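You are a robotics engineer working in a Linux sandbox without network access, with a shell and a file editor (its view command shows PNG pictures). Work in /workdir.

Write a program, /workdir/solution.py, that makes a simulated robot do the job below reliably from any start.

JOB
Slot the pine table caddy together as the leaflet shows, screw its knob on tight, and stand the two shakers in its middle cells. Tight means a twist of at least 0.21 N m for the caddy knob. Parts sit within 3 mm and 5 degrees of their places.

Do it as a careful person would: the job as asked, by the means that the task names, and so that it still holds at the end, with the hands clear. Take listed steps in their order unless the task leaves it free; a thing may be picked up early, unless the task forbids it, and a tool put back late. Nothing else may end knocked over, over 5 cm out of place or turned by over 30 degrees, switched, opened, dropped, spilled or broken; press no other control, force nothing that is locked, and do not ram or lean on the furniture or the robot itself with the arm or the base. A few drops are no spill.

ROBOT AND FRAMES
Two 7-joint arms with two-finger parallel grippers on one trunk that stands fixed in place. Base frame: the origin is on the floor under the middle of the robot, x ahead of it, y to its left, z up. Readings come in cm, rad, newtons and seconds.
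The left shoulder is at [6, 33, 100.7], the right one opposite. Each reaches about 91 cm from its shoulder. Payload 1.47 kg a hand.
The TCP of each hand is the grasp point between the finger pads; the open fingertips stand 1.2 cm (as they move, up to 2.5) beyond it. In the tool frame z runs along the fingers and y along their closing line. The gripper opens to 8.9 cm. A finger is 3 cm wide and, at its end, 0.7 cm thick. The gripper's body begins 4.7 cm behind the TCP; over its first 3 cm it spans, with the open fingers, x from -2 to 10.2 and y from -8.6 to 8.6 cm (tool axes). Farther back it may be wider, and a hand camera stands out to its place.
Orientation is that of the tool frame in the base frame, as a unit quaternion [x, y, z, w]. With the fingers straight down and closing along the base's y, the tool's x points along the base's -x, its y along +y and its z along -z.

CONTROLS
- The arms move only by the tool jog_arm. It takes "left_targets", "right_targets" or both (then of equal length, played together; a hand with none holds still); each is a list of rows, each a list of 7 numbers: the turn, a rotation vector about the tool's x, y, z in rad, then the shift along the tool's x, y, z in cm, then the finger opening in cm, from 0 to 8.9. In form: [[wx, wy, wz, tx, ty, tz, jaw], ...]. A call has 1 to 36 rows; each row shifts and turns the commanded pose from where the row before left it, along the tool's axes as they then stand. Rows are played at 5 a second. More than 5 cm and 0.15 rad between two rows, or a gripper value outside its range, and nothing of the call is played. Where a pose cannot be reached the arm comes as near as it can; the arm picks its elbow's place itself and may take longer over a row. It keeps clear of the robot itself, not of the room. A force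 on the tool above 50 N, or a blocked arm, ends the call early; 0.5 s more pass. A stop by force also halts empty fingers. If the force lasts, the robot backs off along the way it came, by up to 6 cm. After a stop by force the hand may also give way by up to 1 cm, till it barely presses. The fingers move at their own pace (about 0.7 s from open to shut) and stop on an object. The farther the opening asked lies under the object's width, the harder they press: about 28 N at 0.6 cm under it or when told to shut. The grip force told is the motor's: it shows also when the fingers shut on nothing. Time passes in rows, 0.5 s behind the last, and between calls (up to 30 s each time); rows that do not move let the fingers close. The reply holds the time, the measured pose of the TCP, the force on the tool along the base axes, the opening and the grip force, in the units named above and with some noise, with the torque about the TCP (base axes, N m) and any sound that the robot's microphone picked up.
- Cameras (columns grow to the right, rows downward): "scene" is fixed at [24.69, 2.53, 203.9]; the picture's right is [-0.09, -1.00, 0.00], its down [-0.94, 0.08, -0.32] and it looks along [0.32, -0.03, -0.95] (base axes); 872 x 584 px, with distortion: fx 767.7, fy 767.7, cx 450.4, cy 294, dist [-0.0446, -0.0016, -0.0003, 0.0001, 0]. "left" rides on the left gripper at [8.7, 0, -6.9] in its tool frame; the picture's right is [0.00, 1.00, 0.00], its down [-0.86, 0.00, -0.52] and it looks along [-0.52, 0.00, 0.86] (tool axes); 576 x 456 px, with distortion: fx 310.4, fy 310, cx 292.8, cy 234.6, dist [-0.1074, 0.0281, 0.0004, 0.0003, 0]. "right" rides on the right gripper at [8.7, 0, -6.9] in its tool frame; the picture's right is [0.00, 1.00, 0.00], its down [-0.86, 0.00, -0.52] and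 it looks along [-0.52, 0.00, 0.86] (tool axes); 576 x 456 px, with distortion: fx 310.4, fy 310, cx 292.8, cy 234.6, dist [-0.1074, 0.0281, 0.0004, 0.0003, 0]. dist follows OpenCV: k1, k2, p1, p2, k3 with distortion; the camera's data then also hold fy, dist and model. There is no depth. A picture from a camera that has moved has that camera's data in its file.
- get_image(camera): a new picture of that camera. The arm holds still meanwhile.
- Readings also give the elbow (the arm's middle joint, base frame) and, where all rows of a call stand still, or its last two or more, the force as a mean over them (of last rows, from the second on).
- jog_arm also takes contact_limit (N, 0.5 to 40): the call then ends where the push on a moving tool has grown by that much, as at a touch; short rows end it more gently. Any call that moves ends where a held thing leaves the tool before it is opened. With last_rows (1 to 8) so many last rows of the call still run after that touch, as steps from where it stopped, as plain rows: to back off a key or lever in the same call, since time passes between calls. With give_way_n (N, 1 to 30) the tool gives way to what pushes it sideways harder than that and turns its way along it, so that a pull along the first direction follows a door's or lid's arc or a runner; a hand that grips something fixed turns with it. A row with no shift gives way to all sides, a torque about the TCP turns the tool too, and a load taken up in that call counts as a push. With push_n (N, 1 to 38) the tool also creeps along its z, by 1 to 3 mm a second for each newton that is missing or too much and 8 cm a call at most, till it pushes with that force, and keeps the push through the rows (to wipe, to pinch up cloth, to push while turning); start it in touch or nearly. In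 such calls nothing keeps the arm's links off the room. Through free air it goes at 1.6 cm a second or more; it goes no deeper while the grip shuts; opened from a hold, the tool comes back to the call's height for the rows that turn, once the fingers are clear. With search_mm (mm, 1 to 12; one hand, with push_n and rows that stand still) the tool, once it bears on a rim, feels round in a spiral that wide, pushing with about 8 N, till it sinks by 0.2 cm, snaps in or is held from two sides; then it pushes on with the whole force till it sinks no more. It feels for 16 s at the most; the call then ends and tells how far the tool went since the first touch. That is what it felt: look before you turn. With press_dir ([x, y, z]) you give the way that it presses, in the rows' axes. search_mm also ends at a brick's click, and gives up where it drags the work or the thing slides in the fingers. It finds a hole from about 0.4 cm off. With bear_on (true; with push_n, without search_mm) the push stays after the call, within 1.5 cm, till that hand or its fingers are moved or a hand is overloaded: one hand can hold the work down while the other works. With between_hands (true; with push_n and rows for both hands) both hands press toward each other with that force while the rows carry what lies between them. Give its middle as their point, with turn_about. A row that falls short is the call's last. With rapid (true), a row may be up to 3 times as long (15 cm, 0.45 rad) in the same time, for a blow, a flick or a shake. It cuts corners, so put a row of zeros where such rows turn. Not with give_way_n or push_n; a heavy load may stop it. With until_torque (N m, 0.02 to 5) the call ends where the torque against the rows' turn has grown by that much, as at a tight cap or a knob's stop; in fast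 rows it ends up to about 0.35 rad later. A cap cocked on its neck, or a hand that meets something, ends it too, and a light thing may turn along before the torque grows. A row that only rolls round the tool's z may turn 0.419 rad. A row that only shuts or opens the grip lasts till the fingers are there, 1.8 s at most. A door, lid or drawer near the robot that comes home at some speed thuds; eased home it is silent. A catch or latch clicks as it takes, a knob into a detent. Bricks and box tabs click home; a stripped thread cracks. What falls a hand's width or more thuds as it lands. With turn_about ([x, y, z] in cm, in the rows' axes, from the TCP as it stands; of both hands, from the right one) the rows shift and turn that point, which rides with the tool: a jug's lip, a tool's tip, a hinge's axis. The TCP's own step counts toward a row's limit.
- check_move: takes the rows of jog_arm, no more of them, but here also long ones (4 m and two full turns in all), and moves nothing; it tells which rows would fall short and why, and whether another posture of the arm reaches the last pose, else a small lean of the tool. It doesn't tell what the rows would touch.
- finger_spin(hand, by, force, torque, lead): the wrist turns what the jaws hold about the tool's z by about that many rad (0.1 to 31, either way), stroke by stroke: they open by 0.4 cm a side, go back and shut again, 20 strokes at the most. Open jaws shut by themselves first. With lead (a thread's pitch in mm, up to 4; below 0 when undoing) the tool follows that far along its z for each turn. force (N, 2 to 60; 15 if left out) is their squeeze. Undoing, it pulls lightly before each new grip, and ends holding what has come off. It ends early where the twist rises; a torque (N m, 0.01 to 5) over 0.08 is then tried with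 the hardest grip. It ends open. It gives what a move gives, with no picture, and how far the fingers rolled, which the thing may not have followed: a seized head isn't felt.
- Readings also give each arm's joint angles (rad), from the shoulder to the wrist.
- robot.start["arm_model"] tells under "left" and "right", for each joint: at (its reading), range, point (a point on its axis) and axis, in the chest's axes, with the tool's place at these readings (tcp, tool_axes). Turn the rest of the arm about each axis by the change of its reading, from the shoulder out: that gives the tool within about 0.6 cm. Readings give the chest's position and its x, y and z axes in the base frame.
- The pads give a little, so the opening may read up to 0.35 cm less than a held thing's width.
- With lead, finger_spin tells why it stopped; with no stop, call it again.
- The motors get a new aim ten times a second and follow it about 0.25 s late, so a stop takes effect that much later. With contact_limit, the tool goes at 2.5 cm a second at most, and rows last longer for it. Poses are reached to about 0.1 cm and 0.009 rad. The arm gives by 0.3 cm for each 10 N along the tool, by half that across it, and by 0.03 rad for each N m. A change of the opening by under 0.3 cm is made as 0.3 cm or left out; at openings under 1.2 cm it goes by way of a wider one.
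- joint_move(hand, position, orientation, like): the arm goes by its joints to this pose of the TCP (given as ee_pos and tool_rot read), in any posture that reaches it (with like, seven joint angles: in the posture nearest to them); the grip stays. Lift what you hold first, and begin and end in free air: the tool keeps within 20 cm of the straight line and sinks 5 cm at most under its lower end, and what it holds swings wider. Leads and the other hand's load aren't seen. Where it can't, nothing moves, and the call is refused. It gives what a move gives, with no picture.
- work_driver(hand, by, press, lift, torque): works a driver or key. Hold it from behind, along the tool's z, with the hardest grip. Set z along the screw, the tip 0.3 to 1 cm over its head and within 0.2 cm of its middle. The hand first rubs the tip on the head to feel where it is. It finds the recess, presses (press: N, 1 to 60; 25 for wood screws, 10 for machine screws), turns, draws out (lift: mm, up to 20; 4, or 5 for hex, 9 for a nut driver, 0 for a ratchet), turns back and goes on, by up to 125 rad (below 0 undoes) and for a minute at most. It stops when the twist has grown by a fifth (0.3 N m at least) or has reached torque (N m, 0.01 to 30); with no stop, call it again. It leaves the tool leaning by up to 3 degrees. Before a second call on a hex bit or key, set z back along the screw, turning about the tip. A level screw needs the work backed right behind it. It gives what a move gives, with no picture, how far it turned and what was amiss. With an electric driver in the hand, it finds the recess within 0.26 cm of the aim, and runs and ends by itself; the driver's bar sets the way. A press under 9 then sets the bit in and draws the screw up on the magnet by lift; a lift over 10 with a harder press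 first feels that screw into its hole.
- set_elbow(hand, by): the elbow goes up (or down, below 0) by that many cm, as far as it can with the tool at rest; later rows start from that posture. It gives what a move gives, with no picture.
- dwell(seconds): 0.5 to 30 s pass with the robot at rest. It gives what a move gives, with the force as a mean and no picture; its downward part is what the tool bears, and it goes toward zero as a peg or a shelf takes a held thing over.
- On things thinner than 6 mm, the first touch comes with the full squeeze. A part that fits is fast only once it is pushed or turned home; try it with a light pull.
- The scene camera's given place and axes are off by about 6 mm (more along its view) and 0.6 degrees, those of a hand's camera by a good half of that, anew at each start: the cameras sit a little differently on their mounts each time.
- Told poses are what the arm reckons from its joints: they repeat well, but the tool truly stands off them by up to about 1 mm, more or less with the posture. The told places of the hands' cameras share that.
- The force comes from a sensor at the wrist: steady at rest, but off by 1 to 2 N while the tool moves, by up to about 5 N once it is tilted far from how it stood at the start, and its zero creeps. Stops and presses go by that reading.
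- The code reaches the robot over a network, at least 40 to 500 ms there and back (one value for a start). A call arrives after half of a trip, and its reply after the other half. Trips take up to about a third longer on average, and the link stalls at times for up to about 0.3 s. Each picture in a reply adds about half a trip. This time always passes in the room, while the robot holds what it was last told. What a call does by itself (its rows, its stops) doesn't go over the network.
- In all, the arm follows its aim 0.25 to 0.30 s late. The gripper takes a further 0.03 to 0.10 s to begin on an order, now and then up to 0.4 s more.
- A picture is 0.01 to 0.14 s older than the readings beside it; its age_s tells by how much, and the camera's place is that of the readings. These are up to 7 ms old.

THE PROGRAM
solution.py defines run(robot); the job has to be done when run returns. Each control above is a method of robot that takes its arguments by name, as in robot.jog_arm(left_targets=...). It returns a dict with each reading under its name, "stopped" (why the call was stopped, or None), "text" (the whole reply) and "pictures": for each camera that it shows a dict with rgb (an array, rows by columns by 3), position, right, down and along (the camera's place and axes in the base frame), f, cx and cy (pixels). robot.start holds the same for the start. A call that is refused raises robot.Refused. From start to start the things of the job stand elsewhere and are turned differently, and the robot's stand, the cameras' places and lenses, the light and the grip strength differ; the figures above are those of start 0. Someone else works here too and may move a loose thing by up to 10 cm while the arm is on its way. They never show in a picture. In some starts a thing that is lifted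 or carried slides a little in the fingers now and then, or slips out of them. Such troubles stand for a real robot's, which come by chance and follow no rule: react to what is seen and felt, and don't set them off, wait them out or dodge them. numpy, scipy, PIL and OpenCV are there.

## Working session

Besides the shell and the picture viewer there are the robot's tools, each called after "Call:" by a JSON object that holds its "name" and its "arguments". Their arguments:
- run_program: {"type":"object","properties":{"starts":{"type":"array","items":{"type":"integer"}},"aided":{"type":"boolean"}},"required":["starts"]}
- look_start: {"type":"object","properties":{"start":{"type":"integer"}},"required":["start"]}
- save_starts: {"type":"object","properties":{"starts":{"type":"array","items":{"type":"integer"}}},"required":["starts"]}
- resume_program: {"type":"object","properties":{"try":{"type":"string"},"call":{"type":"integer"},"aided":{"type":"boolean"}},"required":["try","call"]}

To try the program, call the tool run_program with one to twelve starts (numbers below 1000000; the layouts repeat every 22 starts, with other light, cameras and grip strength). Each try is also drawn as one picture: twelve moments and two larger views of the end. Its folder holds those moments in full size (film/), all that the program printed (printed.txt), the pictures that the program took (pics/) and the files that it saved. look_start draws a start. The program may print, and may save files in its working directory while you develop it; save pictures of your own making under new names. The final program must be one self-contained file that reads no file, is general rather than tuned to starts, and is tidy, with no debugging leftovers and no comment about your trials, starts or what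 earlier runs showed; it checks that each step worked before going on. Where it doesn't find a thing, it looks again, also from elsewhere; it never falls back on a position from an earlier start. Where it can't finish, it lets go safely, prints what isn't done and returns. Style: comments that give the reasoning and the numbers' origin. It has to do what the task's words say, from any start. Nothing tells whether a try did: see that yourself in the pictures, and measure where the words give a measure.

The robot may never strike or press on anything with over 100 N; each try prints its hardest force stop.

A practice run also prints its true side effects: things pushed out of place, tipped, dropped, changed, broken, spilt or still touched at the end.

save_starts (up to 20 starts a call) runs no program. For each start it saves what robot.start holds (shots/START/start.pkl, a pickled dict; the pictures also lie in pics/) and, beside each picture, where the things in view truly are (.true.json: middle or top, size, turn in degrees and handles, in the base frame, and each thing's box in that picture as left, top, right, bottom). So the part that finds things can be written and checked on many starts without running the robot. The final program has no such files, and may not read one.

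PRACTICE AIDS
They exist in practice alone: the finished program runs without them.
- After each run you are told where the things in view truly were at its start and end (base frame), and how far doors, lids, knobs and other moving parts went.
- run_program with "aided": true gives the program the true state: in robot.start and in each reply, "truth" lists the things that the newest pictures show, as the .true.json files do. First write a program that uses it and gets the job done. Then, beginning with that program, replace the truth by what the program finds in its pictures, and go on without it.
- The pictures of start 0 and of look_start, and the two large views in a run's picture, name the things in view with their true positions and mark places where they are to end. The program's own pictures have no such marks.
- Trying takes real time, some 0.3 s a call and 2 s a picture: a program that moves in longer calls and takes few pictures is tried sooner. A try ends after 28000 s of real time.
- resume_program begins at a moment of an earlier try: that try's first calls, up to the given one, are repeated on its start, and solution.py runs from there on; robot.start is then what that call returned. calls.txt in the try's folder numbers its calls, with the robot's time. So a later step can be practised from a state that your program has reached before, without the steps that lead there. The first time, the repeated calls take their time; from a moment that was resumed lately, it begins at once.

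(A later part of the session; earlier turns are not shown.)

```bash
cd /workdir; cat src/30_vision.py
```

```text
# ---------------------------------------------------------------- pictures

def sample(image, uv):
    """The image's values at sub-pixel places."""
    flat = uv.reshape(-1, 2).astype(np.float32)
    grid = np.pad(flat, ((0, -len(flat) % 256 + 256), (0, 0))).reshape(-1, 256, 2)
    values = cv2.remap(image, grid, None, cv2.INTER_LINEAR, borderMode=cv2.BORDER_REPLICATE)
    return values.reshape(-1, *image.shape[2:])[:len(flat)].reshape(uv.shape[:-1] + image.shape[2:])


def ramp(x, x0, x1):
    return np.clip((x - x0) / (x1 - x0), 0, 1)


def chroma(rgb):
    """Log ratios red/green and blue/green, which shadows hardly change."""
    log = np.log(cv2.GaussianBlur(rgb.astype(np.float32), (0, 0), 0.8) + 8)
    return log[..., 0] - log[..., 1], log[..., 2] - log[..., 1]


def white_balance(rgb):
    """Channel gains that bring the green cutting board to its usual colour."""
    u, v = chroma(rgb)
    green = (u < -0.08) & (v < -0.03) & (rgb[..., 1] > 50)
    if green.mean() < 0.02:
        return np.ones(3, np.float32)
    return (vec(125, 155, 132) / np.median(rgb[green], 0)).astype(np.float32)


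def classify(rgb):
    """Soft colour classes. Typical (u, v): cutting board (-.21, -.16), pine (.16...6, -.4...-.7),
    brass (.3, -1.35), the knob's wood (.6, -.47), steel, salt and racks (0, 0)."""
    u, v = chroma(rgb)
    bright = cv2.GaussianBlur(rgb.max(2).astype(np.float32), (0, 0), 0.8)
    grey = ramp(u, -0.17, -0.11) * ramp(u - 0.5 * v, 0.32, 0.2)
    return {"green": ramp(u, -0.07, -0.13) * ramp(v, 0.03, -0.03),
            "wood": ramp(u - 0.5 * v, 0.1, 0.25),
            "brass": ramp(-v - 1.2 * u, 0.3, 0.65),
            "red": ramp(u + 0.5 * v, 0.1, 0.26) * ramp(bright, 200, 150),
            "grey": grey,
            "spice": np.maximum(grey, ramp(bright, 110, 70)),
            "dark": ramp(bright, 110, 70)}


class View:
    """A picture with its camera: told pose, then the mount's error, then the arm's."""

    def __init__(self, picture, mount=None, blockers=()):
        self.rgb = np.asarray(picture["rgb"]).astype(np.float32)
        self.size = vec(self.rgb.shape[1], self.rgb.shape[0])
        self.focal = vec(picture["f"], picture.get("fy", picture["f"]))
        self.centre = vec(picture["cx"], picture["cy"])
        self.dist = np.array(picture.get("dist", np.zeros(5)), float)
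        u, _, v = np.linalg.svd(np.array([picture[k] for k in ("right", "down", "along")]).T)
        self.told = Frame(picture["position"], u @ v)
        self.mount, self.slack = mount or Frame(), Frame()
        self.blockers = list(blockers)
        self.gain, self._colours = white_balance(self.rgb), None
        smooth = cv2.GaussianBlur(self.rgb, (0, 0), 0.7)
        self.gx = cv2.Sobel(smooth, cv2.CV_32F, 1, 0, scale=1 / 8)
        self.gy = cv2.Sobel(smooth, cv2.CV_32F, 0, 1, scale=1 / 8)
        self.light = cv2.GaussianBlur(self.rgb.max(2), (0, 0), 4) + 30

    def colours(self):
        """How well each pixel fits each colour, from 0 to 1."""
        if self._colours is None:
            self._colours = classify(self.rgb * self.gain)
        return self._colours

    def camera(self):
        return self.told @ self.mount @ self.slack

    def project(self, points):
        p = self.camera().into(points)
        z = np.maximum(p[..., 2], 1e-3)
        x, y = np.clip(p[..., 0] / z, -2, 2), np.clip(p[..., 1] / z, -2, 2)
        k1, k2, p1, p2, k3 = self.dist
        r = x * x + y * y
        g = 1 + r * (k1 + r * (k2 + r * k3))
        return np.stack([x * g + 2 * p1 * x * y + p2 * (r + 2 * x * x),
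                         y * g + p1 * (r + 2 * y * y) + 2 * p2 * x * y], -1) * self.focal + self.centre

    def shows(self, points, bodies=(), border=4):
        """Whether each point is in the picture and hidden by no body and no hand."""
        uv = self.project(points)
        seen = ((uv > border) & (uv < self.size - 1 - border)).all(-1)
        seen &= self.camera().into(points)[:, 2] > 2
        for body in [*self.blockers, *bodies]:
            if seen.any():
                seen[seen] = ~body.hides(self.camera().t, points[seen])
        return seen


# ---------------------------------------------------------------- fitting edges

class Edges:
    """The visible edge points of some bodies in one view, and the picture across them."""

    def __init__(self, view, bodies, others, span):
        self.view, self.bodies = view, bodies
        eye = view.camera().t
        points, tangents = zip(*(body.edges(eye) for body in bodies))
        own = np.vstack([body.world().into(p) for body, p in zip(bodies, points)])
        owner = np.repeat(np.arange(len(bodies)), list(map(len, points)))
        points, tangents = np.vstack(points), np.vstack(tangents)
        uv = view.project(points)
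        way = (view.project(points + 0.01 * tangents) - uv) / 0.01
        scale = view.focal[0] / norm(points - eye, axis=1)
        keep = norm(way, axis=1) > 0.3 * scale     # not seen end on
        keep[keep] = view.shows(points[keep], list(dict.fromkeys([*bodies, *others])))
        keep[keep] = self._alone(uv[keep], unit(way[keep]), scale[keep])
        self.own, self.owner, self.uv = own[keep], owner[keep], uv[keep]
        way = unit(way[keep])
        self.normal = way[:, ::-1] * [1, -1]
        self.steps = np.arange(-span, span + 0.1, 0.5)
        self._scan(way)

    @staticmethod
    def _alone(uv, way, scale):
        """Parallel edges 0.6 to 2.5 px apart blur into one and would bias the fit."""
        alone = np.ones(len(uv), bool)
        if len(uv):
            i, j = cKDTree(uv).query_pairs(0.25 * min(scale.max(), 30) + 2.5, output_type="ndarray").T
            d = uv[j] - uv[i]
            across = np.abs(d[:, 0] * way[i, 1] - d[:, 1] * way[i, 0])
            clash = ((np.abs((way[i] * way[j]).sum(1)) > 0.97) & (across > 0.6) & (across < 2.5)
                     & (np.abs((d * way[i]).sum(1)) < 0.26 * scale[i]))
            alone[i[clash]] = alone[j[clash]] = False
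        return alone

    def _scan(self, way):
        view, n = self.view, self.normal
        line = self.uv[:, None] + self.steps[:, None] * n[:, None]
        gx, gy = (sum(sample(g, line + s * way[:, None]) for s in (-1, 1)) / 2
                  for g in (view.gx, view.gy))
        across = norm(gx * n[:, None, :1] + gy * n[:, None, 1:], axis=2)
        along = norm(gx * way[:, None, :1] + gy * way[:, None, 1:], axis=2)
        contrast = np.maximum(across - along, 0) / sample(view.light, line)
        # Saturating, so a faint edge of wood on wood counts nearly as much as a bright one.
        self.strength = contrast ** 2 / (contrast ** 2 + 0.03 ** 2)
        a, b, c = across[:, :-2], across[:, 1:-1], across[:, 2:]
        self.peak_strength = np.where((b > a) & (b >= c), self.strength[:, 1:-1], 0)
        self.peak_at = self.steps[1:-1] + 0.25 * np.clip((a - c) / np.minimum(a - 2 * b + c, -1e-6), -1, 1)

    def points(self):
        points = np.zeros_like(self.own)
        for i, body in enumerate(self.bodies):
            points[self.owner == i] = body.world().out(self.own[self.owner == i])
        return points

    def shift(self, points):
        """How far each edge point has moved across its edge since the scan (px)."""
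        return ((self.view.project(points) - self.uv) * self.normal).sum(1)

    def slopes(self, frames):
        """The shifts, and their derivatives by a nudge of each frame (6 columns a frame)."""
        view, points = self.view, self.points()
        shift = self.shift(points)
        g = np.stack([(self.shift(points + 0.01 * e) - shift) / 0.01 for e in np.eye(3)], 1)
        J = np.zeros((len(points), 6 * len(frames)))
        for k, frame in enumerate(frames):
            if frame is view.slack or frame is view.mount:
                pose, moves = view.camera(), -np.ones(len(points))
            else:
                riders = [i for i, b in enumerate(self.bodies) if frame in b.chain()]
                pose, moves = frame.world(), np.isin(self.owner, riders)
            if moves.any():
                turn = np.cross(points - pose.out(frame.pivot), g)
                J[:, 6 * k:6 * k + 6] = moves[:, None] * np.c_[g @ pose.R, turn @ pose.R]
        return shift, J

    def match(self, shift, blur):
        """Each point's soft match among the peaks near it: its miss (px) and its weight."""
        miss = self.peak_at - shift[:, None]
        w = self.peak_strength * np.exp(-0.5 * (miss / blur) ** 2)
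        total = w.sum(1)
        return (w * miss).sum(1) / (total + 1e-9), total / (total + 0.25)

    def agreement(self):
        """Each point's edge strength where the model puts it, from 0 to 1."""
        miss = self.peak_at - self.shift(self.points())[:, None]
        return (self.peak_strength * np.exp(-0.5 * (miss / 1.0) ** 2)).max(1, initial=0)


def sweep(views, bodies, others, frame, ranges, span=16):
    """Try a grid of nudges of one frame and keep the best; ranges: {axis: (half width, step)}."""
    axes = list(ranges)
    grids = [np.arange(-round(w / s), round(w / s) + 1) * s for w, s in ranges.values()]
    tries = np.array(list(itertools.product(*grids)))
    score = np.zeros(len(tries))
    for view in views:
        edges = Edges(view, bodies, others, span)
        shift, J = edges.slopes([frame])
        used = np.flatnonzero(np.abs(J).sum(1) > 0)
        if not len(used):
            continue
        used = used[::1 + len(used) // 500]
        ridge = cv2.GaussianBlur(edges.peak_strength[used].astype(np.float32), (13, 1), 2.0)
        ridge = np.pad(ridge, ((0, 0), (1, 1)))
        at = (shift[used] + tries @ J[used][:, axes].T - edges.steps[0]) * 2
        at = np.clip(np.rint(at), 0, ridge.shape[1] - 1).astype(int)
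        score += ridge[np.arange(len(used)), at].sum(1)
    d = np.zeros(6)
    d[axes] = tries[np.argmax(score - 1e-6 * np.abs(tries).sum(1))]
    frame.nudge(d)


def fit(views, bodies, others, free, blurs=(2.5, 1.5, 0.8), expected=None):
    """Adjust frames till the bodies' edges lie on the pictures' edges.

    free: {frame: six standard deviations (cm, rad) of its place and turn; 0 holds it}. A frame
    is drawn toward `expected[frame]`, else toward where it stood; a camera's error toward none.
    Returns {body: (mean agreement, number of points seen)}.
    """
    frames = list(free)
    sigma = np.concatenate([free[f] for f in frames] or [[]])
    active = sigma > 0
    cameras = [f for v in views for f in (v.mount, v.slack)]
    homes = [Frame() if f in cameras else Frame(f.t, f.R) for f in frames]
    homes = [(expected or {}).get(f, h) for f, h in zip(frames, homes)]
    for blur in blurs:
        scans = [Edges(v, bodies, others, 2.5 * blur + 2) for v in views]
        for _ in range(4 if frames else 0):
            off = np.concatenate([f.offset_from(h) for f, h in zip(frames, homes)])
            A, b = np.diag(sigma[active] ** -2.0), -off[active] / sigma[active] ** 2
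            for edges in scans:
                shift, J = edges.slopes(frames)
                miss, w = edges.match(shift, blur)
                # Neighbouring points share their errors, so each counts as good to about 1 px.
                J = J[:, active]
                A, b = A + J.T @ (w[:, None] * J), b + J.T @ (w * miss)
            step = np.zeros(len(sigma))
            step[active] = np.linalg.solve(A, b)
            for frame, d in zip(frames, step.reshape(-1, 6)):
                frame.nudge(d)
    owner = np.concatenate([e.owner for e in scans])
    agree = np.concatenate([e.agreement() for e in scans])
    return {body: (agree[owner == i].sum() / max(1, (owner == i).sum()), int((owner == i).sum()))
            for i, body in enumerate(bodies)}


def colour_match(views, body, others, unseen=0.0):
    """How well the body's worst coloured patch shows where the body is believed to be."""
    pose, scores = body.world(), []
    for colour, points, normals in body.patches:
        points, values = pose.out(points), []
        for view in views:
            p = points[(unit(view.camera().t - points) * (normals @ pose.R.T)).sum(1) > 0.35]
            p = p[view.shows(p, [b for b in others if b is not body])]
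            values += list(sample(view.colours()[colour], view.project(p)))
        if len(values) >= 4:
            scores.append(np.mean(values))
    return min(scores, default=unseen)


# ---------------------------------------------------------------- searching the table

class Plan:
    """A view redrawn from straight above, for any height, over the room the arms can reach."""

    CELL, BINS = 0.2, 12
    X, Y = np.arange(30, 105, CELL), np.arange(-80, 80, CELL)
    MARGIN = 76     # cells; no template reaches farther than 15 cm from its middle

    def __init__(self, view):
        self.view, self.levels, self.maps = view, {}, {}

    def level(self, z):
        """For each cell at this height: its pixel, and whether the picture shows it."""
        if z not in self.levels:
            grid = np.stack(np.broadcast_arrays(self.X[2::5, None], self.Y[None, 2::5], z), -1)
            seen = self.view.shows(grid.reshape(-1, 3), border=0).reshape(grid.shape[:2])
            uv, seen = (cv2.resize(m.astype(np.float32), None, fx=5, fy=5)
                        for m in (self.view.project(grid), seen))
            self.levels[z] = uv, seen > 0.9
        return self.levels[z]

    def warp(self, image, z):
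        return cv2.remap(image, self.level(z)[0], None, cv2.INTER_LINEAR)

    def map(self, z, what):
        """A colour class, or (by number) the edges that run in one of BINS directions; 0 to 255."""
        if (z, what) not in self.maps:
            if isinstance(what, str):
                made = {what: self.warp(self.view.colours()[what], z)}
            else:
                image = cv2.GaussianBlur(self.warp(self.view.rgb, z), (0, 0), 0.6)
                light = (self.warp(self.view.light, z) + 1) ** 2
                gy, gx = (cv2.Sobel(image, cv2.CV_32F, *d, scale=1 / 8) for d in ((1, 0), (0, 1)))
                xx, xy, yy = ((a * b) @ np.ones(3, np.float32) / light
                              for a, b in ((gx, gx), (gx, gy), (gy, gy)))
                made, energy = {}, xx + yy
                for k in range(self.BINS):
                    c, s = (float(f(k * np.pi / self.BINS)) for f in (np.cos, np.sin))
                    along = np.maximum(c * c * xx + 2 * c * s * xy + s * s * yy, 0)
                    made[k] = cv2.blur(np.maximum(energy - 6 * along, 0) / (energy + 0.05 ** 2), (3, 3))
            for key, values in made.items():
                self.maps[z, key] = (255 * values * self.level(z)[1]).astype(np.uint8)
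        return self.maps[z, what]

    def search(self, marks, yaws, count):
        """The best places for a template, as (score, Frame)."""
        m = self.MARGIN
        rows, cols = len(self.X) - m, len(self.Y) - m
        best = best_yaw = np.zeros(((rows - m + 1) // 2, (cols - m + 1) // 2), np.float32)
        for yaw in yaws:
            total, R = np.zeros_like(best), spin(yaw)
            for point, what, weight in marks:
                i, j = np.rint((R @ point)[:2] / self.CELL).astype(int)
                if not isinstance(what, str):
                    what = int(round((what + yaw) * self.BINS / np.pi)) % self.BINS
                total += np.float32(weight / 255) * self.map(round(point[2] * 2) / 2, what)[
                    m + i:rows + i:2, m + j:cols + j:2]
            best, best_yaw = np.maximum(best, total), np.where(total > best, yaw, best_yaw)
        found = []
        for _ in range(count):
            i, j = np.unravel_index(np.argmax(best), best.shape)
            place = Frame((self.X[m + 2 * i], self.Y[m + 2 * j], 0), spin(best_yaw[i, j]))
            found.append((best[i, j], place))
            best[max(i - 5, 0):i + 6, max(j - 5, 0):j + 6] = 0
        return found


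def template(bodies):
    """How bodies that stand about the origin look from above, as marks (point, what, weight):
    `what` is a colour or an edge's direction. Edges weigh 1 in all, colours 0.4."""
    eye, colours, points, tangents = vec(0, 0, 5000), [], [], []
    for body in bodies:
        pose = body.world()
        for shape in body.shapes:
            p, t = shape.edges(pose.into(eye))
            p, t = pose.out(p), t @ pose.R.T
            keep = (np.abs(t[:, 2]) < 0.8) & ~np.any([b.hides(eye, p) for b in bodies], 0)
            if isinstance(shape, Prism) and abs(pose.R[2]).max() > 0.999:
                keep &= p[:, 2] > p[:, 2].max() - 0.3   # only a face's upper edge always shows
            points.append(p[keep])
            tangents.append(t[keep])
        for colour, p, normals in body.patches:
            p = pose.out(p)[(normals @ pose.R.T)[:, 2] > 0.5]
            p = p[:: 1 + len(p) // 14]
            colours += [(q, colour, 1 / len(p)) for q in p]
    total = sum(weight for _, _, weight in colours)
    points, tangents = np.vstack(points), np.vstack(tangents)
    used = np.random.default_rng(0).permutation(len(points))[:110]
    return ([(q, colour, 0.4 * weight / total) for q, colour, weight in colours]
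            + [(points[i], heading(tangents[i]), 1 / len(used)) for i in used])


class Traces(Plan):
    """The edges in a view that no known thing accounts for, redrawn for one height."""

    def __init__(self, view, z, known):
        super().__init__(view)
        self.z, self.eye = z, view.camera().t
        points, tangents = map(np.vstack, zip(*(body.edges(self.eye) for body in known)))
        seen = view.shows(points, known)
        self.edges = np.array([self.map(z, k) for k in range(self.BINS)])
        explained = np.zeros_like(self.edges)
        for step, turn in itertools.product((-0.15, 0.15), (-1, 0, 1)):
            k, i, j = self.cells((points + step * tangents)[seen], tangents[seen])
            explained[(k + turn) % self.BINS, i, j] = 1
        for k in range(self.BINS):
            self.edges[k] *= 1 - cv2.dilate(explained[k], np.ones((4, 4)))
            self.maps[z, k] = self.edges[k]

    def slide(self, points, heights):
        """The points moved along their lines of sight to other heights."""
        ray = points - self.eye
        return self.eye + ray * (heights - self.eye[2]) / ray[..., 2:]

    def cells(self, points, tangents):
        """Where edge points show: the number of their direction, and their cell."""
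        flat = self.slide(points, self.z)
        way = heading(self.slide(points + 0.01 * tangents, self.z) - flat)
        i, j = (np.clip(np.rint((flat[..., k] - axis[0]) / self.CELL).astype(int), 0, len(axis) - 1)
                for k, axis in enumerate((self.X, self.Y)))
        return np.rint(way * self.BINS / np.pi).astype(int) % self.BINS, i, j

    def strength(self, points, tangents):
        """How well each set of edge points shows, from 0 to 1."""
        return self.edges[self.cells(points, tangents)].mean(-1) / 255


def straight_edges(traces, heights, allowed):
    """Straight edges in space, 11 cm long, that all views show; the best first, each as a Frame
    with x along it. An edge from one view is slid along its lines of sight to suit the others."""
    xs, found = np.linspace(-5.5, 5.5, 23), []
    pairs = np.array([p for p in itertools.product(heights, heights) if abs(p[0] - p[1]) < 8])
    for own in traces:
        marks = [(vec(x, 0, own.z), 0.0, 1 / len(xs)) for x in xs]
        for _, place in own.search(marks, np.arange(0, np.pi, 2 * DEG), 80):
            ends = own.slide(place.out([(xs[0], 0, own.z), (xs[-1], 0, own.z)]), pairs[..., None])
            middle, span = ends.mean(1), ends[:, 1] - ends[:, 0]
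            points = middle[:, None] + xs[:, None] / 11 * span[:, None]
            scores = allowed(middle) * sum(t.strength(points, span[:, None]) for t in traces)
            best = np.argmax(scores)
            found.append((scores[best], Frame(middle[best], swing(EX, unit(span[best])))))
    edges = []
    for score, edge in sorted(found, key=lambda hit: -hit[0]):
        ends = edge.out([-4 * EX, 4 * EX])
        if score and all(np.any(np.abs(e.into(ends)) > (12, 0.6, 1.0)) for e in edges):
            edges.append(edge)
    return edges


def board_along(edge, board, traces):
    """The best pose for a board that has this as a long edge of one face, as (score, pose)."""
    shape, (_, half, height) = board.shapes[0], board.high
    face = np.flatnonzero(shape.points[:, 1] > half - 0.01)[::3]
    shifts, best = np.arange(-8, 8.1, 0.3)[:, None] * EX, (-1, None)
    for z, roll in itertools.product((TAB * (board.shapes is SIDE_RAIL), height), range(0, 360, 12)):
        plane = edge @ Frame(R=rot(EX * roll * DEG)) @ Frame(-z * EZ)
        points = plane.out(shape.points[face] * [1, 0, 1] + shifts[:, None])
        facing = np.array([unit(t.eye - edge.t) @ plane.R[:, 1] for t in traces])
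        weights = np.minimum(np.abs(facing) / 0.4, 1)       # a face seen edge on tells nothing
        scores = sum(w * t.strength(points, shape.tangents[face] @ plane.R.T)
                     for w, t in zip(weights, traces)) / (weights.sum() + 0.5)
        if scores.max() > best[0]:
            behind = -np.sign(facing.sum()) * half * EY
            best = scores.max(), plane @ Frame(shifts[np.argmax(scores)] + behind)
    return best
```

```bash
cd /workdir; cat src/40_scene.py src/50_arm.py
```

```text
# ---------------------------------------------------------------- what is where

# How far a fit may move things, as standard deviations (cm, rad).
UPRIGHT = vec(0.5, 0.5, 0.15, 0, 0, 3 * DEG)
LOOSE = vec(0.5, 0.5, 0.5, 6 * DEG, 6 * DEG, 6 * DEG)
ARM_ERROR = vec(0.05, 0.05, 0.05, 0.001, 0.001, 0.001)
MOUNT_ERROR = vec(0.5, 0.5, 0.5, 0.01, 0.01, 0.01)
SHOWN = 0.3     # things that are there score 0.4 to 0.8 in a picture, look-alikes under 0.25


def is_turned(body):
    return isinstance(body.shapes[0], Turned)


def lean(body):
    return angle_between(body.world().R[:, 2], EZ)


def stands(body):
    return lean(body) < 25 * DEG


def lying(body, height):
    """A turned body on its side about the origin, its top toward x, on a face at this height.
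    The knob's bulb is thicker than its foot; a shaker's cap is thinner than its glass."""
    tilt, middle = (86, 1.42) if body.shapes is KNOB else (92, 1.9)
    R = rot(EY * tilt * DEG)
    return Frame(EZ * (height + middle) - R @ body.pivot, R)


class Scene:
    """The program's belief about the table, kept up to date from pictures."""

    def __init__(self):
        self.mat = Body("cutting board", MAT)
        # The leaflet leans back from just behind the cutting board; the hands stay out of there.
        steps = [block(x, 60, -45, 45, -2, z) for x, z in ((19, 6), (22, 14), (25, 27))]
        self.backdrop = Body("leaflet", steps, parent=self.mat)
        self.floor = new_floor()
        self.long_rack, long_boards = new_rack("long rack", 19, 15.6, [
            ("side rail", SIDE_RAIL, -6), ("side rail", SIDE_RAIL, 0), ("middle rail", MIDDLE_RAIL, 6)])
        self.short_rack, self.cross_boards = new_rack("short rack", 11, 19.2, [
            ("cross board", CROSS_BOARD, y) for y in (7.8, 2.6, -2.6, -7.8)])
        self.side_rails, self.middle_rail = long_boards[:2], long_boards[2]
        self.boards = long_boards + self.cross_boards
        self.knob = new_knob()
        self.shakers = [new_shaker(), new_shaker()]
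        self.known = []     # the bodies that have been found
        self.scores = {}    # for the last fit: {body: (agreement of its edges, points seen)}

    def top(self):
        """Height of the cutting board's top."""
        return self.mat.t[2]

    def support(self, point):
        """Height of what is under a point: the caddy's floor, the cutting board or the table."""
        on_mat, on_floor = ((np.abs(b.world().into(point)) < b.high)[:2].all() for b in (self.mat, self.floor))
        return self.top() + (FLOOR_THICK if on_floor else 0 if on_mat else -MAT_THICK)

    def family(self, body):
        """A body and all that rides with it."""
        return [b for b in dict.fromkeys([body, *self.boards, self.knob, *self.shakers])
                if body in b.chain()]

    def besides(self, bodies):
        return [b for b in self.known if b not in bodies]

    def forget(self, body):
        self.known = self.besides(self.family(body))

    def room(self, points, ignore=()):
        """Each point's distance from the table and all that is on it."""
        table = points[:, 2] - self.top() + MAT_THICK + 100 * (self.mat in ignore)
        bodies = [b for b in [*self.known, self.backdrop] if b not in ignore]
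        return np.min([table, *(body.distance(points) for body in bodies)], 0)

    def clearance(self, balls, ignore=()):
        return (self.room(balls[:, :3], ignore) - balls[:, 3]).min(initial=np.inf)

    # -- fitting

    def lay(self, body):
        """Give a lying turned body the height and slant at which it rests on what is under it."""
        pose, shape = body.world(), body.shapes[0]
        h = np.linspace(0.4, shape.h[-1] - 0.4, 15)
        drops = np.arange(1.5, -3.0, -0.04)
        centres = pose.out(h[:, None] * EZ)[:, None] + drops[:, None] * EZ
        room = self.room(centres.reshape(-1, 3), [body]).reshape(len(h), -1)
        touch = room < shape.radius(h)[:, None]
        touch[:, -1] = True
        z = centres[np.arange(len(h)), touch.argmax(1), 2]
        # It lies on the two points, one each side of its middle, that hold the middle highest.
        middle = body.pivot[2]
        slopes = [(z[i], (z[j] - z[i]) / (h[j] - h[i]), h[i]) for i in range(8) for j in range(8, 15)]
        height, slope = max((z0 + slope * (middle - h0), slope) for z0, slope, h0 in slopes)
        R = spin(heading(pose.R[:, 2])) @ rot(EY * np.arccos(np.clip(slope, -0.6, 0.6)))
        body.put(Frame(np.r_[body.middle()[:2], height] - R @ body.pivot, R))

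    def settle(self, body, views, wide=1.0):
        """Fit a body and what rides with it to the views; returns how well it shows (0 to 1)."""
        group = self.family(body)
        others, shift = self.besides(group), (wide, 0.125)
        if body.tipped:
            sweep(views, group, others, body, {0: shift, 1: shift, 2: shift}, 24)
            sweep(views, group, others, body, {k: (9 * DEG, 1.5 * DEG) for k in (3, 4, 5)})
            free = LOOSE
        elif stands(body):
            turn = {} if is_turned(body) else {5: (3 * DEG, 0.75 * DEG)}
            sweep(views, group, others, body, {0: shift, 1: shift, 2: (0.3, 0.3), **turn}, 24)
            free = UPRIGHT
        else:
            for _ in range(2):      # its own x axis points down
                self.lay(body)
                sweep(views, group, others, body, {1: shift, 2: shift, 3: (12 * DEG, 3 * DEG)}, 24)
            self.lay(body)
            free = vec(0.1, 0.5, 0.5, 6 * DEG, 1.5 * DEG, 0)
        self.adjust(views, group, {body: free})
        return self.judge(group, views)

    def adjust(self, views, bodies, free, blurs=(2, 1.2, 0.8)):
        """Fit the bodies to the views; those that ride with another keep within their play."""
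        riders = [b for b in bodies if b.home]
        self.scores = fit(views, bodies, self.known, {**{b: b.play for b in riders}, **free}, blurs,
                          {b: b.home for b in riders if b not in free})

    def judge(self, bodies, views):
        """One figure for the edges (of the last fit) and the colours of some bodies."""
        seen = sum(self.scores[b][1] for b in bodies)
        edges = sum(self.scores[b][0] * self.scores[b][1] for b in bodies) / (seen + 10)
        shown = [b for b in bodies if self.scores[b][1] > 0.1 * seen] or bodies
        return edges * ramp(np.mean([colour_match(views, b, self.known) for b in shown]), 0.15, 0.6)

    def calibrate(self, views):
        """Find the cameras' mounting errors: all views have to show the same rigid things."""
        roots = [self.mat, self.floor, self.long_rack, self.short_rack]
        bodies = sum(map(self.family, roots), [])
        for view in views:
            sweep([view], bodies, [], view.slack, {2: (1.2, 0.3), 3: (0.05, 0.005), 4: (0.05, 0.005)}, 24)
            fit([view], bodies, [], {view.slack: 2 * MOUNT_ERROR}, (3, 1.5))
        free = {**{v.mount: MOUNT_ERROR for v in views}, **{v.slack: ARM_ERROR for v in views},
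                **{b: UPRIGHT * [1, 1, 4, 1, 1, 1] for b in roots}}
        self.adjust(views, bodies, free, (1.5,))
        for view in views:
            view.slack.put(Frame())
        self.adjust(views, bodies, free)
        self.mat.t[2] = self.floor.t[2]     # the floor's edges are the sharper ones
        return self.judge(bodies[1:], views)

    # -- searching

    def find_mat(self, views):
        """The green rectangle; the height at which it has its true size is its height."""
        green = np.any([Plan(view).map(75.0, "green") > 127 for view in views], 0)
        mask = cv2.morphologyEx(green.astype(np.uint8), cv2.MORPH_OPEN, np.ones((3, 3)))
        # Things that stand on the board cut its green into pieces, so join these first.
        _, labels, stats, _ = cv2.connectedComponentsWithStats(cv2.dilate(mask, np.ones((15, 15))))
        if len(stats) < 2:
            return False
        i, j = np.nonzero(mask * (labels == 1 + np.argmax(stats[1:, cv2.CC_STAT_AREA])))
        corners = cv2.boxPoints(cv2.minAreaRect(np.c_[Plan.X[i], Plan.Y[j]].astype(np.float32)))
        short, long = sorted([corners[1] - corners[0], corners[2] - corners[1]], key=norm)
        scale = norm(short) / 33
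        if not (0.8 < scale < 1.25 and abs(norm(long) - 72) < 12):
            return False
        eye = np.mean([v.camera().t for v in views], 0)
        self.mat.put(Frame(eye + (np.r_[corners.mean(0), 75.0] - eye) / scale,
                           spin(wrap(heading(short), np.pi))))
        self.known = [self.mat]
        sweep(views, [self.mat], [], self.mat, {1: (2, 0.2), 2: (2.4, 0.2)})
        # The cameras aren't calibrated yet, so each view may be off by their mounting error.
        free = {self.mat: UPRIGHT * [4, 4, 20, 1, 1, 1], **{v.slack: MOUNT_ERROR for v in views}}
        return fit(views, [self.mat], [], free, (5, 3, 2, 1))[self.mat][0] > SHOWN

    def rests(self, body, fallen):
        """The ways a body may rest, each as (pose about the origin, yaws to try, whether aslant).
        What has fallen may also be on a rack, or in or on top of the caddy."""
        top, around = self.top(), np.arange(0, 2 * np.pi, 10 * DEG)
        if not is_turned(body):
            period = np.pi if body is not self.long_rack else 2 * np.pi
            height = top + RACK_BASE * (body in self.boards)
            return [(Frame(EZ * height), np.arange(0, period, 4 * DEG), False)]
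        rests = [(Frame(EZ * (top + z)), [0.0], False) for z in (0, -MAT_THICK, FLOOR_THICK)[:2 + fallen]]
        rests += [(lying(body, top + z), around, False) for z in (-MAT_THICK / 2, 1.8, 7)[:1 + 2 * fallen]]
        for tilt, z in itertools.product((30, 60, 120, 150) * fallen, (4, 7)):
            R = rot(EY * tilt * DEG)
            rests.append((Frame(EZ * (top + z) - R @ body.pivot, R), around, True))
        return rests

    def near_mat(self, points):
        x, y, _ = self.mat.into(points).T
        return (x > -24) & (x < 16.5) & (np.abs(y) < 62)

    def possible(self, body):
        """Whether the body would rest on something near the cutting board, and be in nothing."""
        pose, ignore = body.world(), [self.mat, self.backdrop, *self.family(body)]
        if body.tipped:
            rests = -0.6 < self.clearance(pose.carry(body.balls), ignore[1:]) < 0.8
        else:
            rests = not (is_turned(body) and stands(body)) or abs(pose.t[2] - self.support(pose.t)) < 0.8
        # Boards are thinner than the overlap that is let pass, so their middle line is tested too.
        core = pose.out(body.pivot + np.linspace(-0.7, 0.7, 9)[:, None] * EX * body.high)
        return (rests and self.near_mat(body.middle()) and (self.room(core, ignore) < 0.15).mean() < 0.4
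                and self.clearance(pose.carry(body.balls), ignore) > -1.05)

    def find(self, body, views, fallen=False):
        """Search the views for a body; the best few places are fitted. Returns how well it shows."""
        # A board's long edges fit many things, so more is asked of it.
        before, best = body.world(), (SHOWN * (1.4 if body in self.boards else 1), None, False)
        body.home = None
        self.forget(body)
        for pose, tipped in self.lies(body, views) if body in self.boards else self.places(body, views, fallen):
            body.put(pose)
            body.tipped = tipped
            score = self.settle(body, views, 0.6 + 0.6 * fallen * is_turned(body))
            if score > best[0] and self.possible(body):
                best = score, body.world(), tipped
            if best[0] > 0.6:
                break
        score, pose, body.tipped = best
        body.put(pose or before)
        self.known += self.family(body) if pose else []
        return score if pose else 0.0

    def places(self, body, views, fallen):
        """Likely poses for a body, each with whether it is aslant: by templates seen from above."""
        rests, queue = self.rests(body, fallen), []
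        hits = [[] for _ in rests]
        for plan in map(Plan, views):
            for (rest, yaws, _), found in zip(rests, hits):
                body.put(rest)
                found += plan.search(template(self.family(body)), yaws, 25)
        for (rest, _, body.tipped), found in zip(rests, hits):
            places = []
            for score, place in sorted(found, key=lambda hit: -hit[0]):
                body.put(place @ rest)
                new = all(np.greater(place.apart(p), (1.0, 20 * DEG)).any() for p in places)
                if new and len(places) < 4 and (body.tipped and self.near_mat(body.t) or self.possible(body)):
                    queue.append((len(places) - score, body.world(), body.tipped))
                    places.append(place)
        return [entry[1:] for entry in sorted(queue, key=lambda entry: entry[0])[:20]]

    def lies(self, board, views):
        """Likely poses for a loose board. It may stand, or lie or lean in any way: for that,
        straight edges that nothing accounts for are sought, then its outline along them."""
        yield from ((pose, True) for pose, _ in self.places(board, views, False))
        traces = [Traces(view, round(self.top()) + 3, self.known) for view in views]
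        edges = straight_edges(traces, self.top() + np.arange(-0.6, 13, 0.4), self.near_mat)
        hits = [board_along(edge, board, traces) for edge in edges[:30]]
        yield from ((pose, True) for _, pose in sorted(hits, key=lambda hit: -hit[0])[:10])


# ---------------------------------------------------------------- the arms

# From the arm model: TCP to wrist along and across the tool; the two long links, and how far
# each is kinked from the axis that it rolls about.
HAND_LENGTH, WRIST_OFFSET = 24.7, 7.6
UPPER_ARM, FOREARM, KINKS = 29.77, 35.12, vec(10.2, 12.7) * DEG
STRETCH = UPPER_ARM + FOREARM - 1.5     # the elbow is never made quite straight
CAMERA = vec(8.7, 0, -6.9)              # in the tool frame
CAMERA_TILT = 31 * DEG                  # the tool's tilt at which the camera looks straight down


class Dropped(Trouble):
    """A held thing has left the fingers."""

    def __init__(self, body):
        super().__init__(f"the {body.name} slipped out of the fingers")
        self.body = body


class Refusal(Trouble):
    """The robot didn't take an order."""


class Arm:
    def __init__(self, robot, side):
        self.robot, self.side, self.sign = robot, side, 1 if side == "left" else -1
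        start = robot.start
        model = start["arm_model"][side]
        chest = Frame(start["chest position"], np.array(start["chest axes"]).T)
        self.q0, self.limits = np.array(model["at"]), np.array(model["range"]).T
        self.joints, self.axes = chest.out(model["point"]), unit(model["axis"] @ chest.R.T)
        self.tool0 = chest @ Frame(model["tcp"], np.array(model["tool_axes"]).T)
        self.shoulder = self.joints[0]
        aside = self.shoulder + vec(44, 16 * self.sign, 0)     # beside the work, above all of it
        self.rest = Frame(aside, tool_axes(self.azimuth(aside), 15 * DEG))
        self.tool, self.mount = Frame(), Frame()    # measured pose; the camera's mounting error
        self.pinch = Frame(parent=self.tool)        # a held thing rides with this and may slide
        self.held, self.other = None, None
        self.taken_at = None                        # the tool's pose when it took what it holds
        self.jaw, self.jaw_sent = OPEN, None        # the opening asked for
        self.read(start)

    def read(self, reply):
        turn = Rotation.from_quat(reply[self.side + "_tool_rot"]).as_matrix()
        self.tool.put(Frame(reply[self.side + "_ee_pos"], turn))
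        self.q = np.array(reply[self.side + "_joint angles"])
        self.gap = reply[self.side + "_finger_gap"]

    # -- what the arm can reach

    def links(self, q):
        """The tool's pose, and each joint's axis and place."""
        link, axes, points = Frame(), [], []
        for joint, axis, angle in zip(self.joints, self.axes, q - self.q0):
            axes.append(link.R @ axis)
            points.append(link.out(joint))
            R = rot(axis * angle)
            link = link @ Frame(joint - R @ joint, R)
        return link @ self.tool0, np.array(axes), np.array(points)

    def solve(self, pose):
        """Joint angles, elbow and wrist for a pose (or a stack), with the elbow straight up. The
        wrist is bent down or sideways if that takes at most 2 rad of forearm roll, else up."""
        down, up = self._solve(pose, 1), self._solve(pose, -1)
        return [np.where(np.abs(down[0][..., 4:5]) < 2, a, b) for a, b in zip(down, up)]

    def posture(self, pose):
        return self.solve(pose)[0]

    def _solve(self, pose, bend):
        x, z = pose.R[..., 0], pose.R[..., 2]
        flange = pose.t - HAND_LENGTH * z - self.shoulder
        offset = square_to(unit(flange * [1, 1, 0]) + EZ, z)
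        for _ in range(5):      # the wrist's place and the forearm's direction depend on each other
            wrist = flange - WRIST_OFFSET * offset
            cosine = (dot(wrist, wrist) - UPPER_ARM ** 2 - FOREARM ** 2) / (2 * UPPER_ARM * FOREARM)
            elbow = np.arccos(np.clip(cosine, -1, 1))
            lift = (np.arccos(unit(wrist)[..., 2]) - KINKS[0]
                    - np.arctan2(FOREARM * np.sin(elbow), UPPER_ARM + FOREARM * np.cos(elbow)))
            elbow += KINKS.sum()
            ahead, pitch = unit(wrist * [1, 1, 0]), (lift + elbow)[..., None]
            forearm = np.sin(pitch) * ahead + np.cos(pitch) * EZ
            offset = unit(offset + 2 * bend * square_to(forearm, z))
        under = np.cos(pitch) * ahead - np.sin(pitch) * EZ
        mirror = -self.sign
        q = np.stack([mirror * heading(ahead), lift, 0 * lift, elbow,
                      mirror * angle_about(forearm, under, bend * square_to(z, forearm)),
                      bend * np.arccos(np.clip(dot(forearm, z), -1, 1)),
                      mirror * angle_about(z, offset, x)], -1)
        upper = lift[..., None] + KINKS[0]
        return (q, self.shoulder + UPPER_ARM * (np.sin(upper) * ahead + np.cos(upper) * EZ),
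                self.shoulder + wrist)

    def follow(self, q, poses):
        """The joint angles after a path, or None if it comes near a joint's limit or a straight
        wrist, where the arm would wind itself up. The arm moves its joints as little as it can."""
        weights = vec(1, 1, 1, 30, 30, 30)      # 1 rad counts as 30 cm
        low, high = self.limits + [[0.12], [-0.12]]
        for pose in [*poses, poses[-1]]:
            now, axes, points = self.links(q)
            J = (np.c_[np.cross(axes, now.t - points), axes] * weights).T
            miss = weights * np.r_[pose.t - now.t, rotvec(pose.R @ now.R.T)]
            q = q + J.T @ np.linalg.solve(J @ J.T + 0.3 * np.eye(6), miss)
            if abs(q[5]) < 0.15 or np.any((q < low) | (q > high)):
                return None
        return q

    def azimuth(self, point):
        return heading(point - self.shoulder)

    def spare(self, pose):
        """How much farther (cm) the arm could stretch at this pose."""
        z = pose.R[..., 2]
        flange = pose.t - HAND_LENGTH * z - self.shoulder
        return STRETCH - norm(flange - WRIST_OFFSET * square_to(flange, z), axis=-1)

    def twist(self, pose):
        """How far the hand is turned from having its camera on the side away from the shoulder."""
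        return wrap(heading(np.cross(EZ, pose.R[:, 1])) - self.azimuth(pose.t))

    def strain(self, poses, rise=0.0):
        """How awkward each pose and the way up from it are for this arm; infinite if too much."""
        low = poses if isinstance(poses, Frame) else stack(poses)
        both = stack([low, low.moved(EZ * np.reshape(rise, (-1, 1)))])
        (q, _, wrist), spare = self.solve(both), self.spare(both)
        roll, bend, turn = q[..., 4], q[..., 5], q[..., 6]
        camera_up, fingers_up = low.R[:, 2, 0], low.R[:, 2, 2]
        # How far hand and wrist reach toward the other arm's half of the table.
        crossing = (0.02 * np.maximum(10 - self.sign * low.t[:, 1], 0)
                    + 0.08 * np.maximum(5 - self.sign * wrist[..., 1], 0))
        cost = (0.3 * np.maximum(3 - spare, 0) + (turn / 1.9) ** 4 + 0.25 * roll ** 2 + 3 * (bend < 0)
                + (0.35 / np.maximum(np.abs(bend), 0.17)) ** 3 + (1 + fingers_up) ** 2 + crossing)
        bad = ((spare < -0.3) | (np.abs(turn) > 2.6) | (np.abs(bend) < 0.12) | (bend < -1.4)
               | (q[..., 3] > 2.9) | (camera_up < -0.6) | (fingers_up > 0.1))
        return np.where(bad, np.inf, cost).max(0)

    def path(self, a, b):
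        """Close poses from a to b, turning the way that keeps the last joint within its range."""
        yaws = [self.azimuth(p.t) + self.twist(p) for p in (a, b)]
        a, b = (Frame(p.t, spin(-yaw) @ p.R) for p, yaw in zip((a, b), yaws))
        distance, angle = a.apart(b)
        n = int(max(distance / 1.5, angle / (6 * DEG), abs(yaws[1] - yaws[0]) / (6 * DEG))) + 1
        poses = [(a.toward(b, s), yaws[0] + s * (yaws[1] - yaws[0])) for s in np.arange(1, n + 1) / n]
        return [self.leaned(Frame(p.t, spin(yaw) @ p.R)) for p, yaw in poses]

    def leaned(self, pose):
        """The pose, leaned toward the shoulder as far as it takes to bring it within reach."""
        axis = spin(self.azimuth(pose.t)) @ -EY
        for _ in range(40):
            if self.spare(pose) >= -0.3:
                break
            pose = Frame(pose.t, rot(axis * DEG) @ pose.R)
        return pose

    def balls(self, *poses, gap=None):
        """Hand, wrist and forearm as balls in the base frame: at these poses, or as they are."""
        hand = hand_balls(round(self.gap if gap is None else gap, 1))
        elbows, wrists = self.solve(stack(poses))[1:] if poses else self.links(self.q)[2][3:5, None]
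        forearm = [np.c_[wrists + s * (elbows - wrists), np.full(len(wrists), radius)]
                   for s, radius in ((0, 6.5), (0.25, 5.5), (0.5, 5.5), (0.75, 5.5))]
        return np.vstack([pose.carry(hand) for pose in poses or [self.tool]] + forearm)

    def load(self, *poses):
        """The held thing as balls: with the tool at these poses, or as it is."""
        if not self.held:
            return np.zeros((0, 4))
        return np.vstack([(p @ self.in_hand()).carry(self.held.balls) for p in poses or [self.tool]])

    def swept(self, *poses, gap=None):
        return np.vstack([self.balls(*poses, gap=gap), self.load(*poses)])

    def over_source(self, height):
        """The tool's pose over where the load came from, with the load's underside at this height."""
        low = (self.load(self.taken_at) @ vec(0, 0, 1, -1)).min()
        return self.taken_at.moved(EZ * (height - low))

    def in_hand(self):
        return self.pinch @ self.held

    # -- moving

    def call(self, control, **arguments):
        try:
            reply = getattr(self.robot, control)(**arguments)
        except self.robot.Refused as refusal:
            raise Refusal(f"{control} was refused: {refusal}") from None
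        self.read(reply)
        self.other.read(reply)
        stopped = reply["stopped"] or ""
        if "left the tool" in stopped and control == "jog_arm":
            self.call("dwell", seconds=0.6)     # the fingers need that long to close on nothing
        for arm in (self, self.other):
            if arm.held and arm.gap < 0.25:
                raise Dropped(arm.let_go())
        return stopped

    def play(self, rows, **options):
        """Play rows of (turn, shift); returns why they were stopped, if they were."""
        if self.jaw != self.jaw_sent:       # a row of its own lasts till the fingers are there
            rows = [np.zeros(6), *rows]
        rows, self.jaw_sent = [[*map(float, row), float(self.jaw)] for row in rows], self.jaw
        for first in range(0, len(rows), 36):
            stopped = self.call("jog_arm", **{self.side + "_targets": rows[first:first + 36]}, **options)
            if stopped:
                return stopped
        return ""

    def rows(self, leg, pace):
        """Rows along a list of poses, starting and ending gently."""
        turn = 0.1 if self.held else 0.14       # a row may turn 0.15 rad
        effort = np.cumsum([0] + [max(np.divide(a.apart(b), (pace, turn))) + 1e-9
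                                  for a, b in zip(leg, leg[1:])])
        steps = [0.5] + [1] * int(np.ceil(effort[-1] - 1.25)) + [0.5, 0.25] if effort[-1] > 0.6 else [1]
        marks = np.interp(np.cumsum(steps) / sum(steps) * effort[-1], effort, np.arange(len(leg)))
        index = np.minimum(marks.astype(int), len(leg) - 2)
        poses = [leg[0]] + [leg[i].toward(leg[i + 1], m - i) for i, m in zip(index, marks)]
        moves = [a.inverse() @ b for a, b in zip(poses, poses[1:])]
        return [np.r_[rotvec(move.R), move.t] for move in moves]

    def move(self, *legs, pace=None, **options):
        """Go through poses, or lists of poses that are passed without slowing down."""
        rows, at = [], self.tool.world()
        for leg in legs:
            leg = [at, *(leg if isinstance(leg, list) else [leg])]
            rows += self.rows(leg, pace or (3.0 if self.held else 4.5))
            at = leg[-1]
        # A row at rest lets the arm, which follows 0.3 s late, arrive before it is read.
        return self.play(rows + [np.zeros(6)], **options)

    def go(self, *legs, **options):
        """A move through free air that has to arrive."""
        goal = legs[-1][-1] if isinstance(legs[-1], list) else legs[-1]
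        stopped = self.move(*legs, **options)
        if "passed its limit" in stopped:
            raise Trouble(f"the {self.side} hand met something: {stopped}")
        if not self.at(goal) and self.at(goal, 1.5, 6 * DEG):
            stopped = self.move(goal, **options)
        if not self.at(goal):
            raise Trouble(f"the {self.side} hand didn't arrive: {stopped or 'it fell short'}")

    def at(self, pose, distance=0.35, angle=1.3 * DEG):
        return np.all(np.less(self.tool.apart(pose), (distance, angle)))

    def feel(self, goal, force, pace=0.3, enough=0.0):
        """Go straight on till something resists; returns how much of the way is left.

        The force reading wavers while the tool moves, so a stop with more than `enough` of
        the way left counts only if a second try gets no farther.
        """
        way, left = unit(goal.t - self.tool.t), np.inf
        for _ in range(5):
            stopped = self.move(goal, pace=pace, contact_limit=force)
            before, left = left, (goal.t - self.tool.t) @ way
            if not stopped or left <= enough or before - left < 0.1:
                break
        return left

    def swing_to(self, pose, like=None):
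        """Go by the joints, as a rule into the elbow-up posture; only for poses in free air."""
        like = self.posture(pose) if like is None else like
        self.call("joint_move", hand=self.side, position=pose.t.tolist(), like=like.tolist(),
                  orientation=Rotation.from_matrix(pose.R).as_quat().tolist())

    def busy(self):
        return self.held or self.jaw == 0

    def set_jaw(self, opening):
        self.jaw, self.jaw_sent = opening, None
        self.play([])

    def hold(self, body, point):
        """Note that the body is in the fingers, which touch it round this point."""
        pose = body.world()
        self.pinch.put(Frame(point, self.tool.R), self.tool)
        body.put(pose, self.pinch)
        self.pinch.t[1] = 0     # the fingers have centred it
        self.held, self.taken_at = body, self.tool.world()
        body.home, body.tipped = None, False

    def let_go(self):
        body, self.held = self.held, None
        body.put(body.world())
        return body

    def look(self):
        picture = self.robot.get_image(camera=self.side)["pictures"][self.side]
        hands = [Body("hand", hand_shapes(round(a.gap, 1)), a.tool.t, a.tool.R) for a in (self, self.other)]
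        return View(picture, self.mount, hands)


def camera_pose(target, yaw, slope, distance, raised=0.0):
    """The tool pose that puts the camera `distance` from a target, seeing it `slope` from the
    vertical toward `yaw`, and `raised` above the picture's middle, clear of the fingers."""
    R = tool_axes(yaw, CAMERA_TILT + slope - raised)
    return Frame(target - distance * tool_axes(yaw, slope)[:, 2] - R @ CAMERA, R)
```

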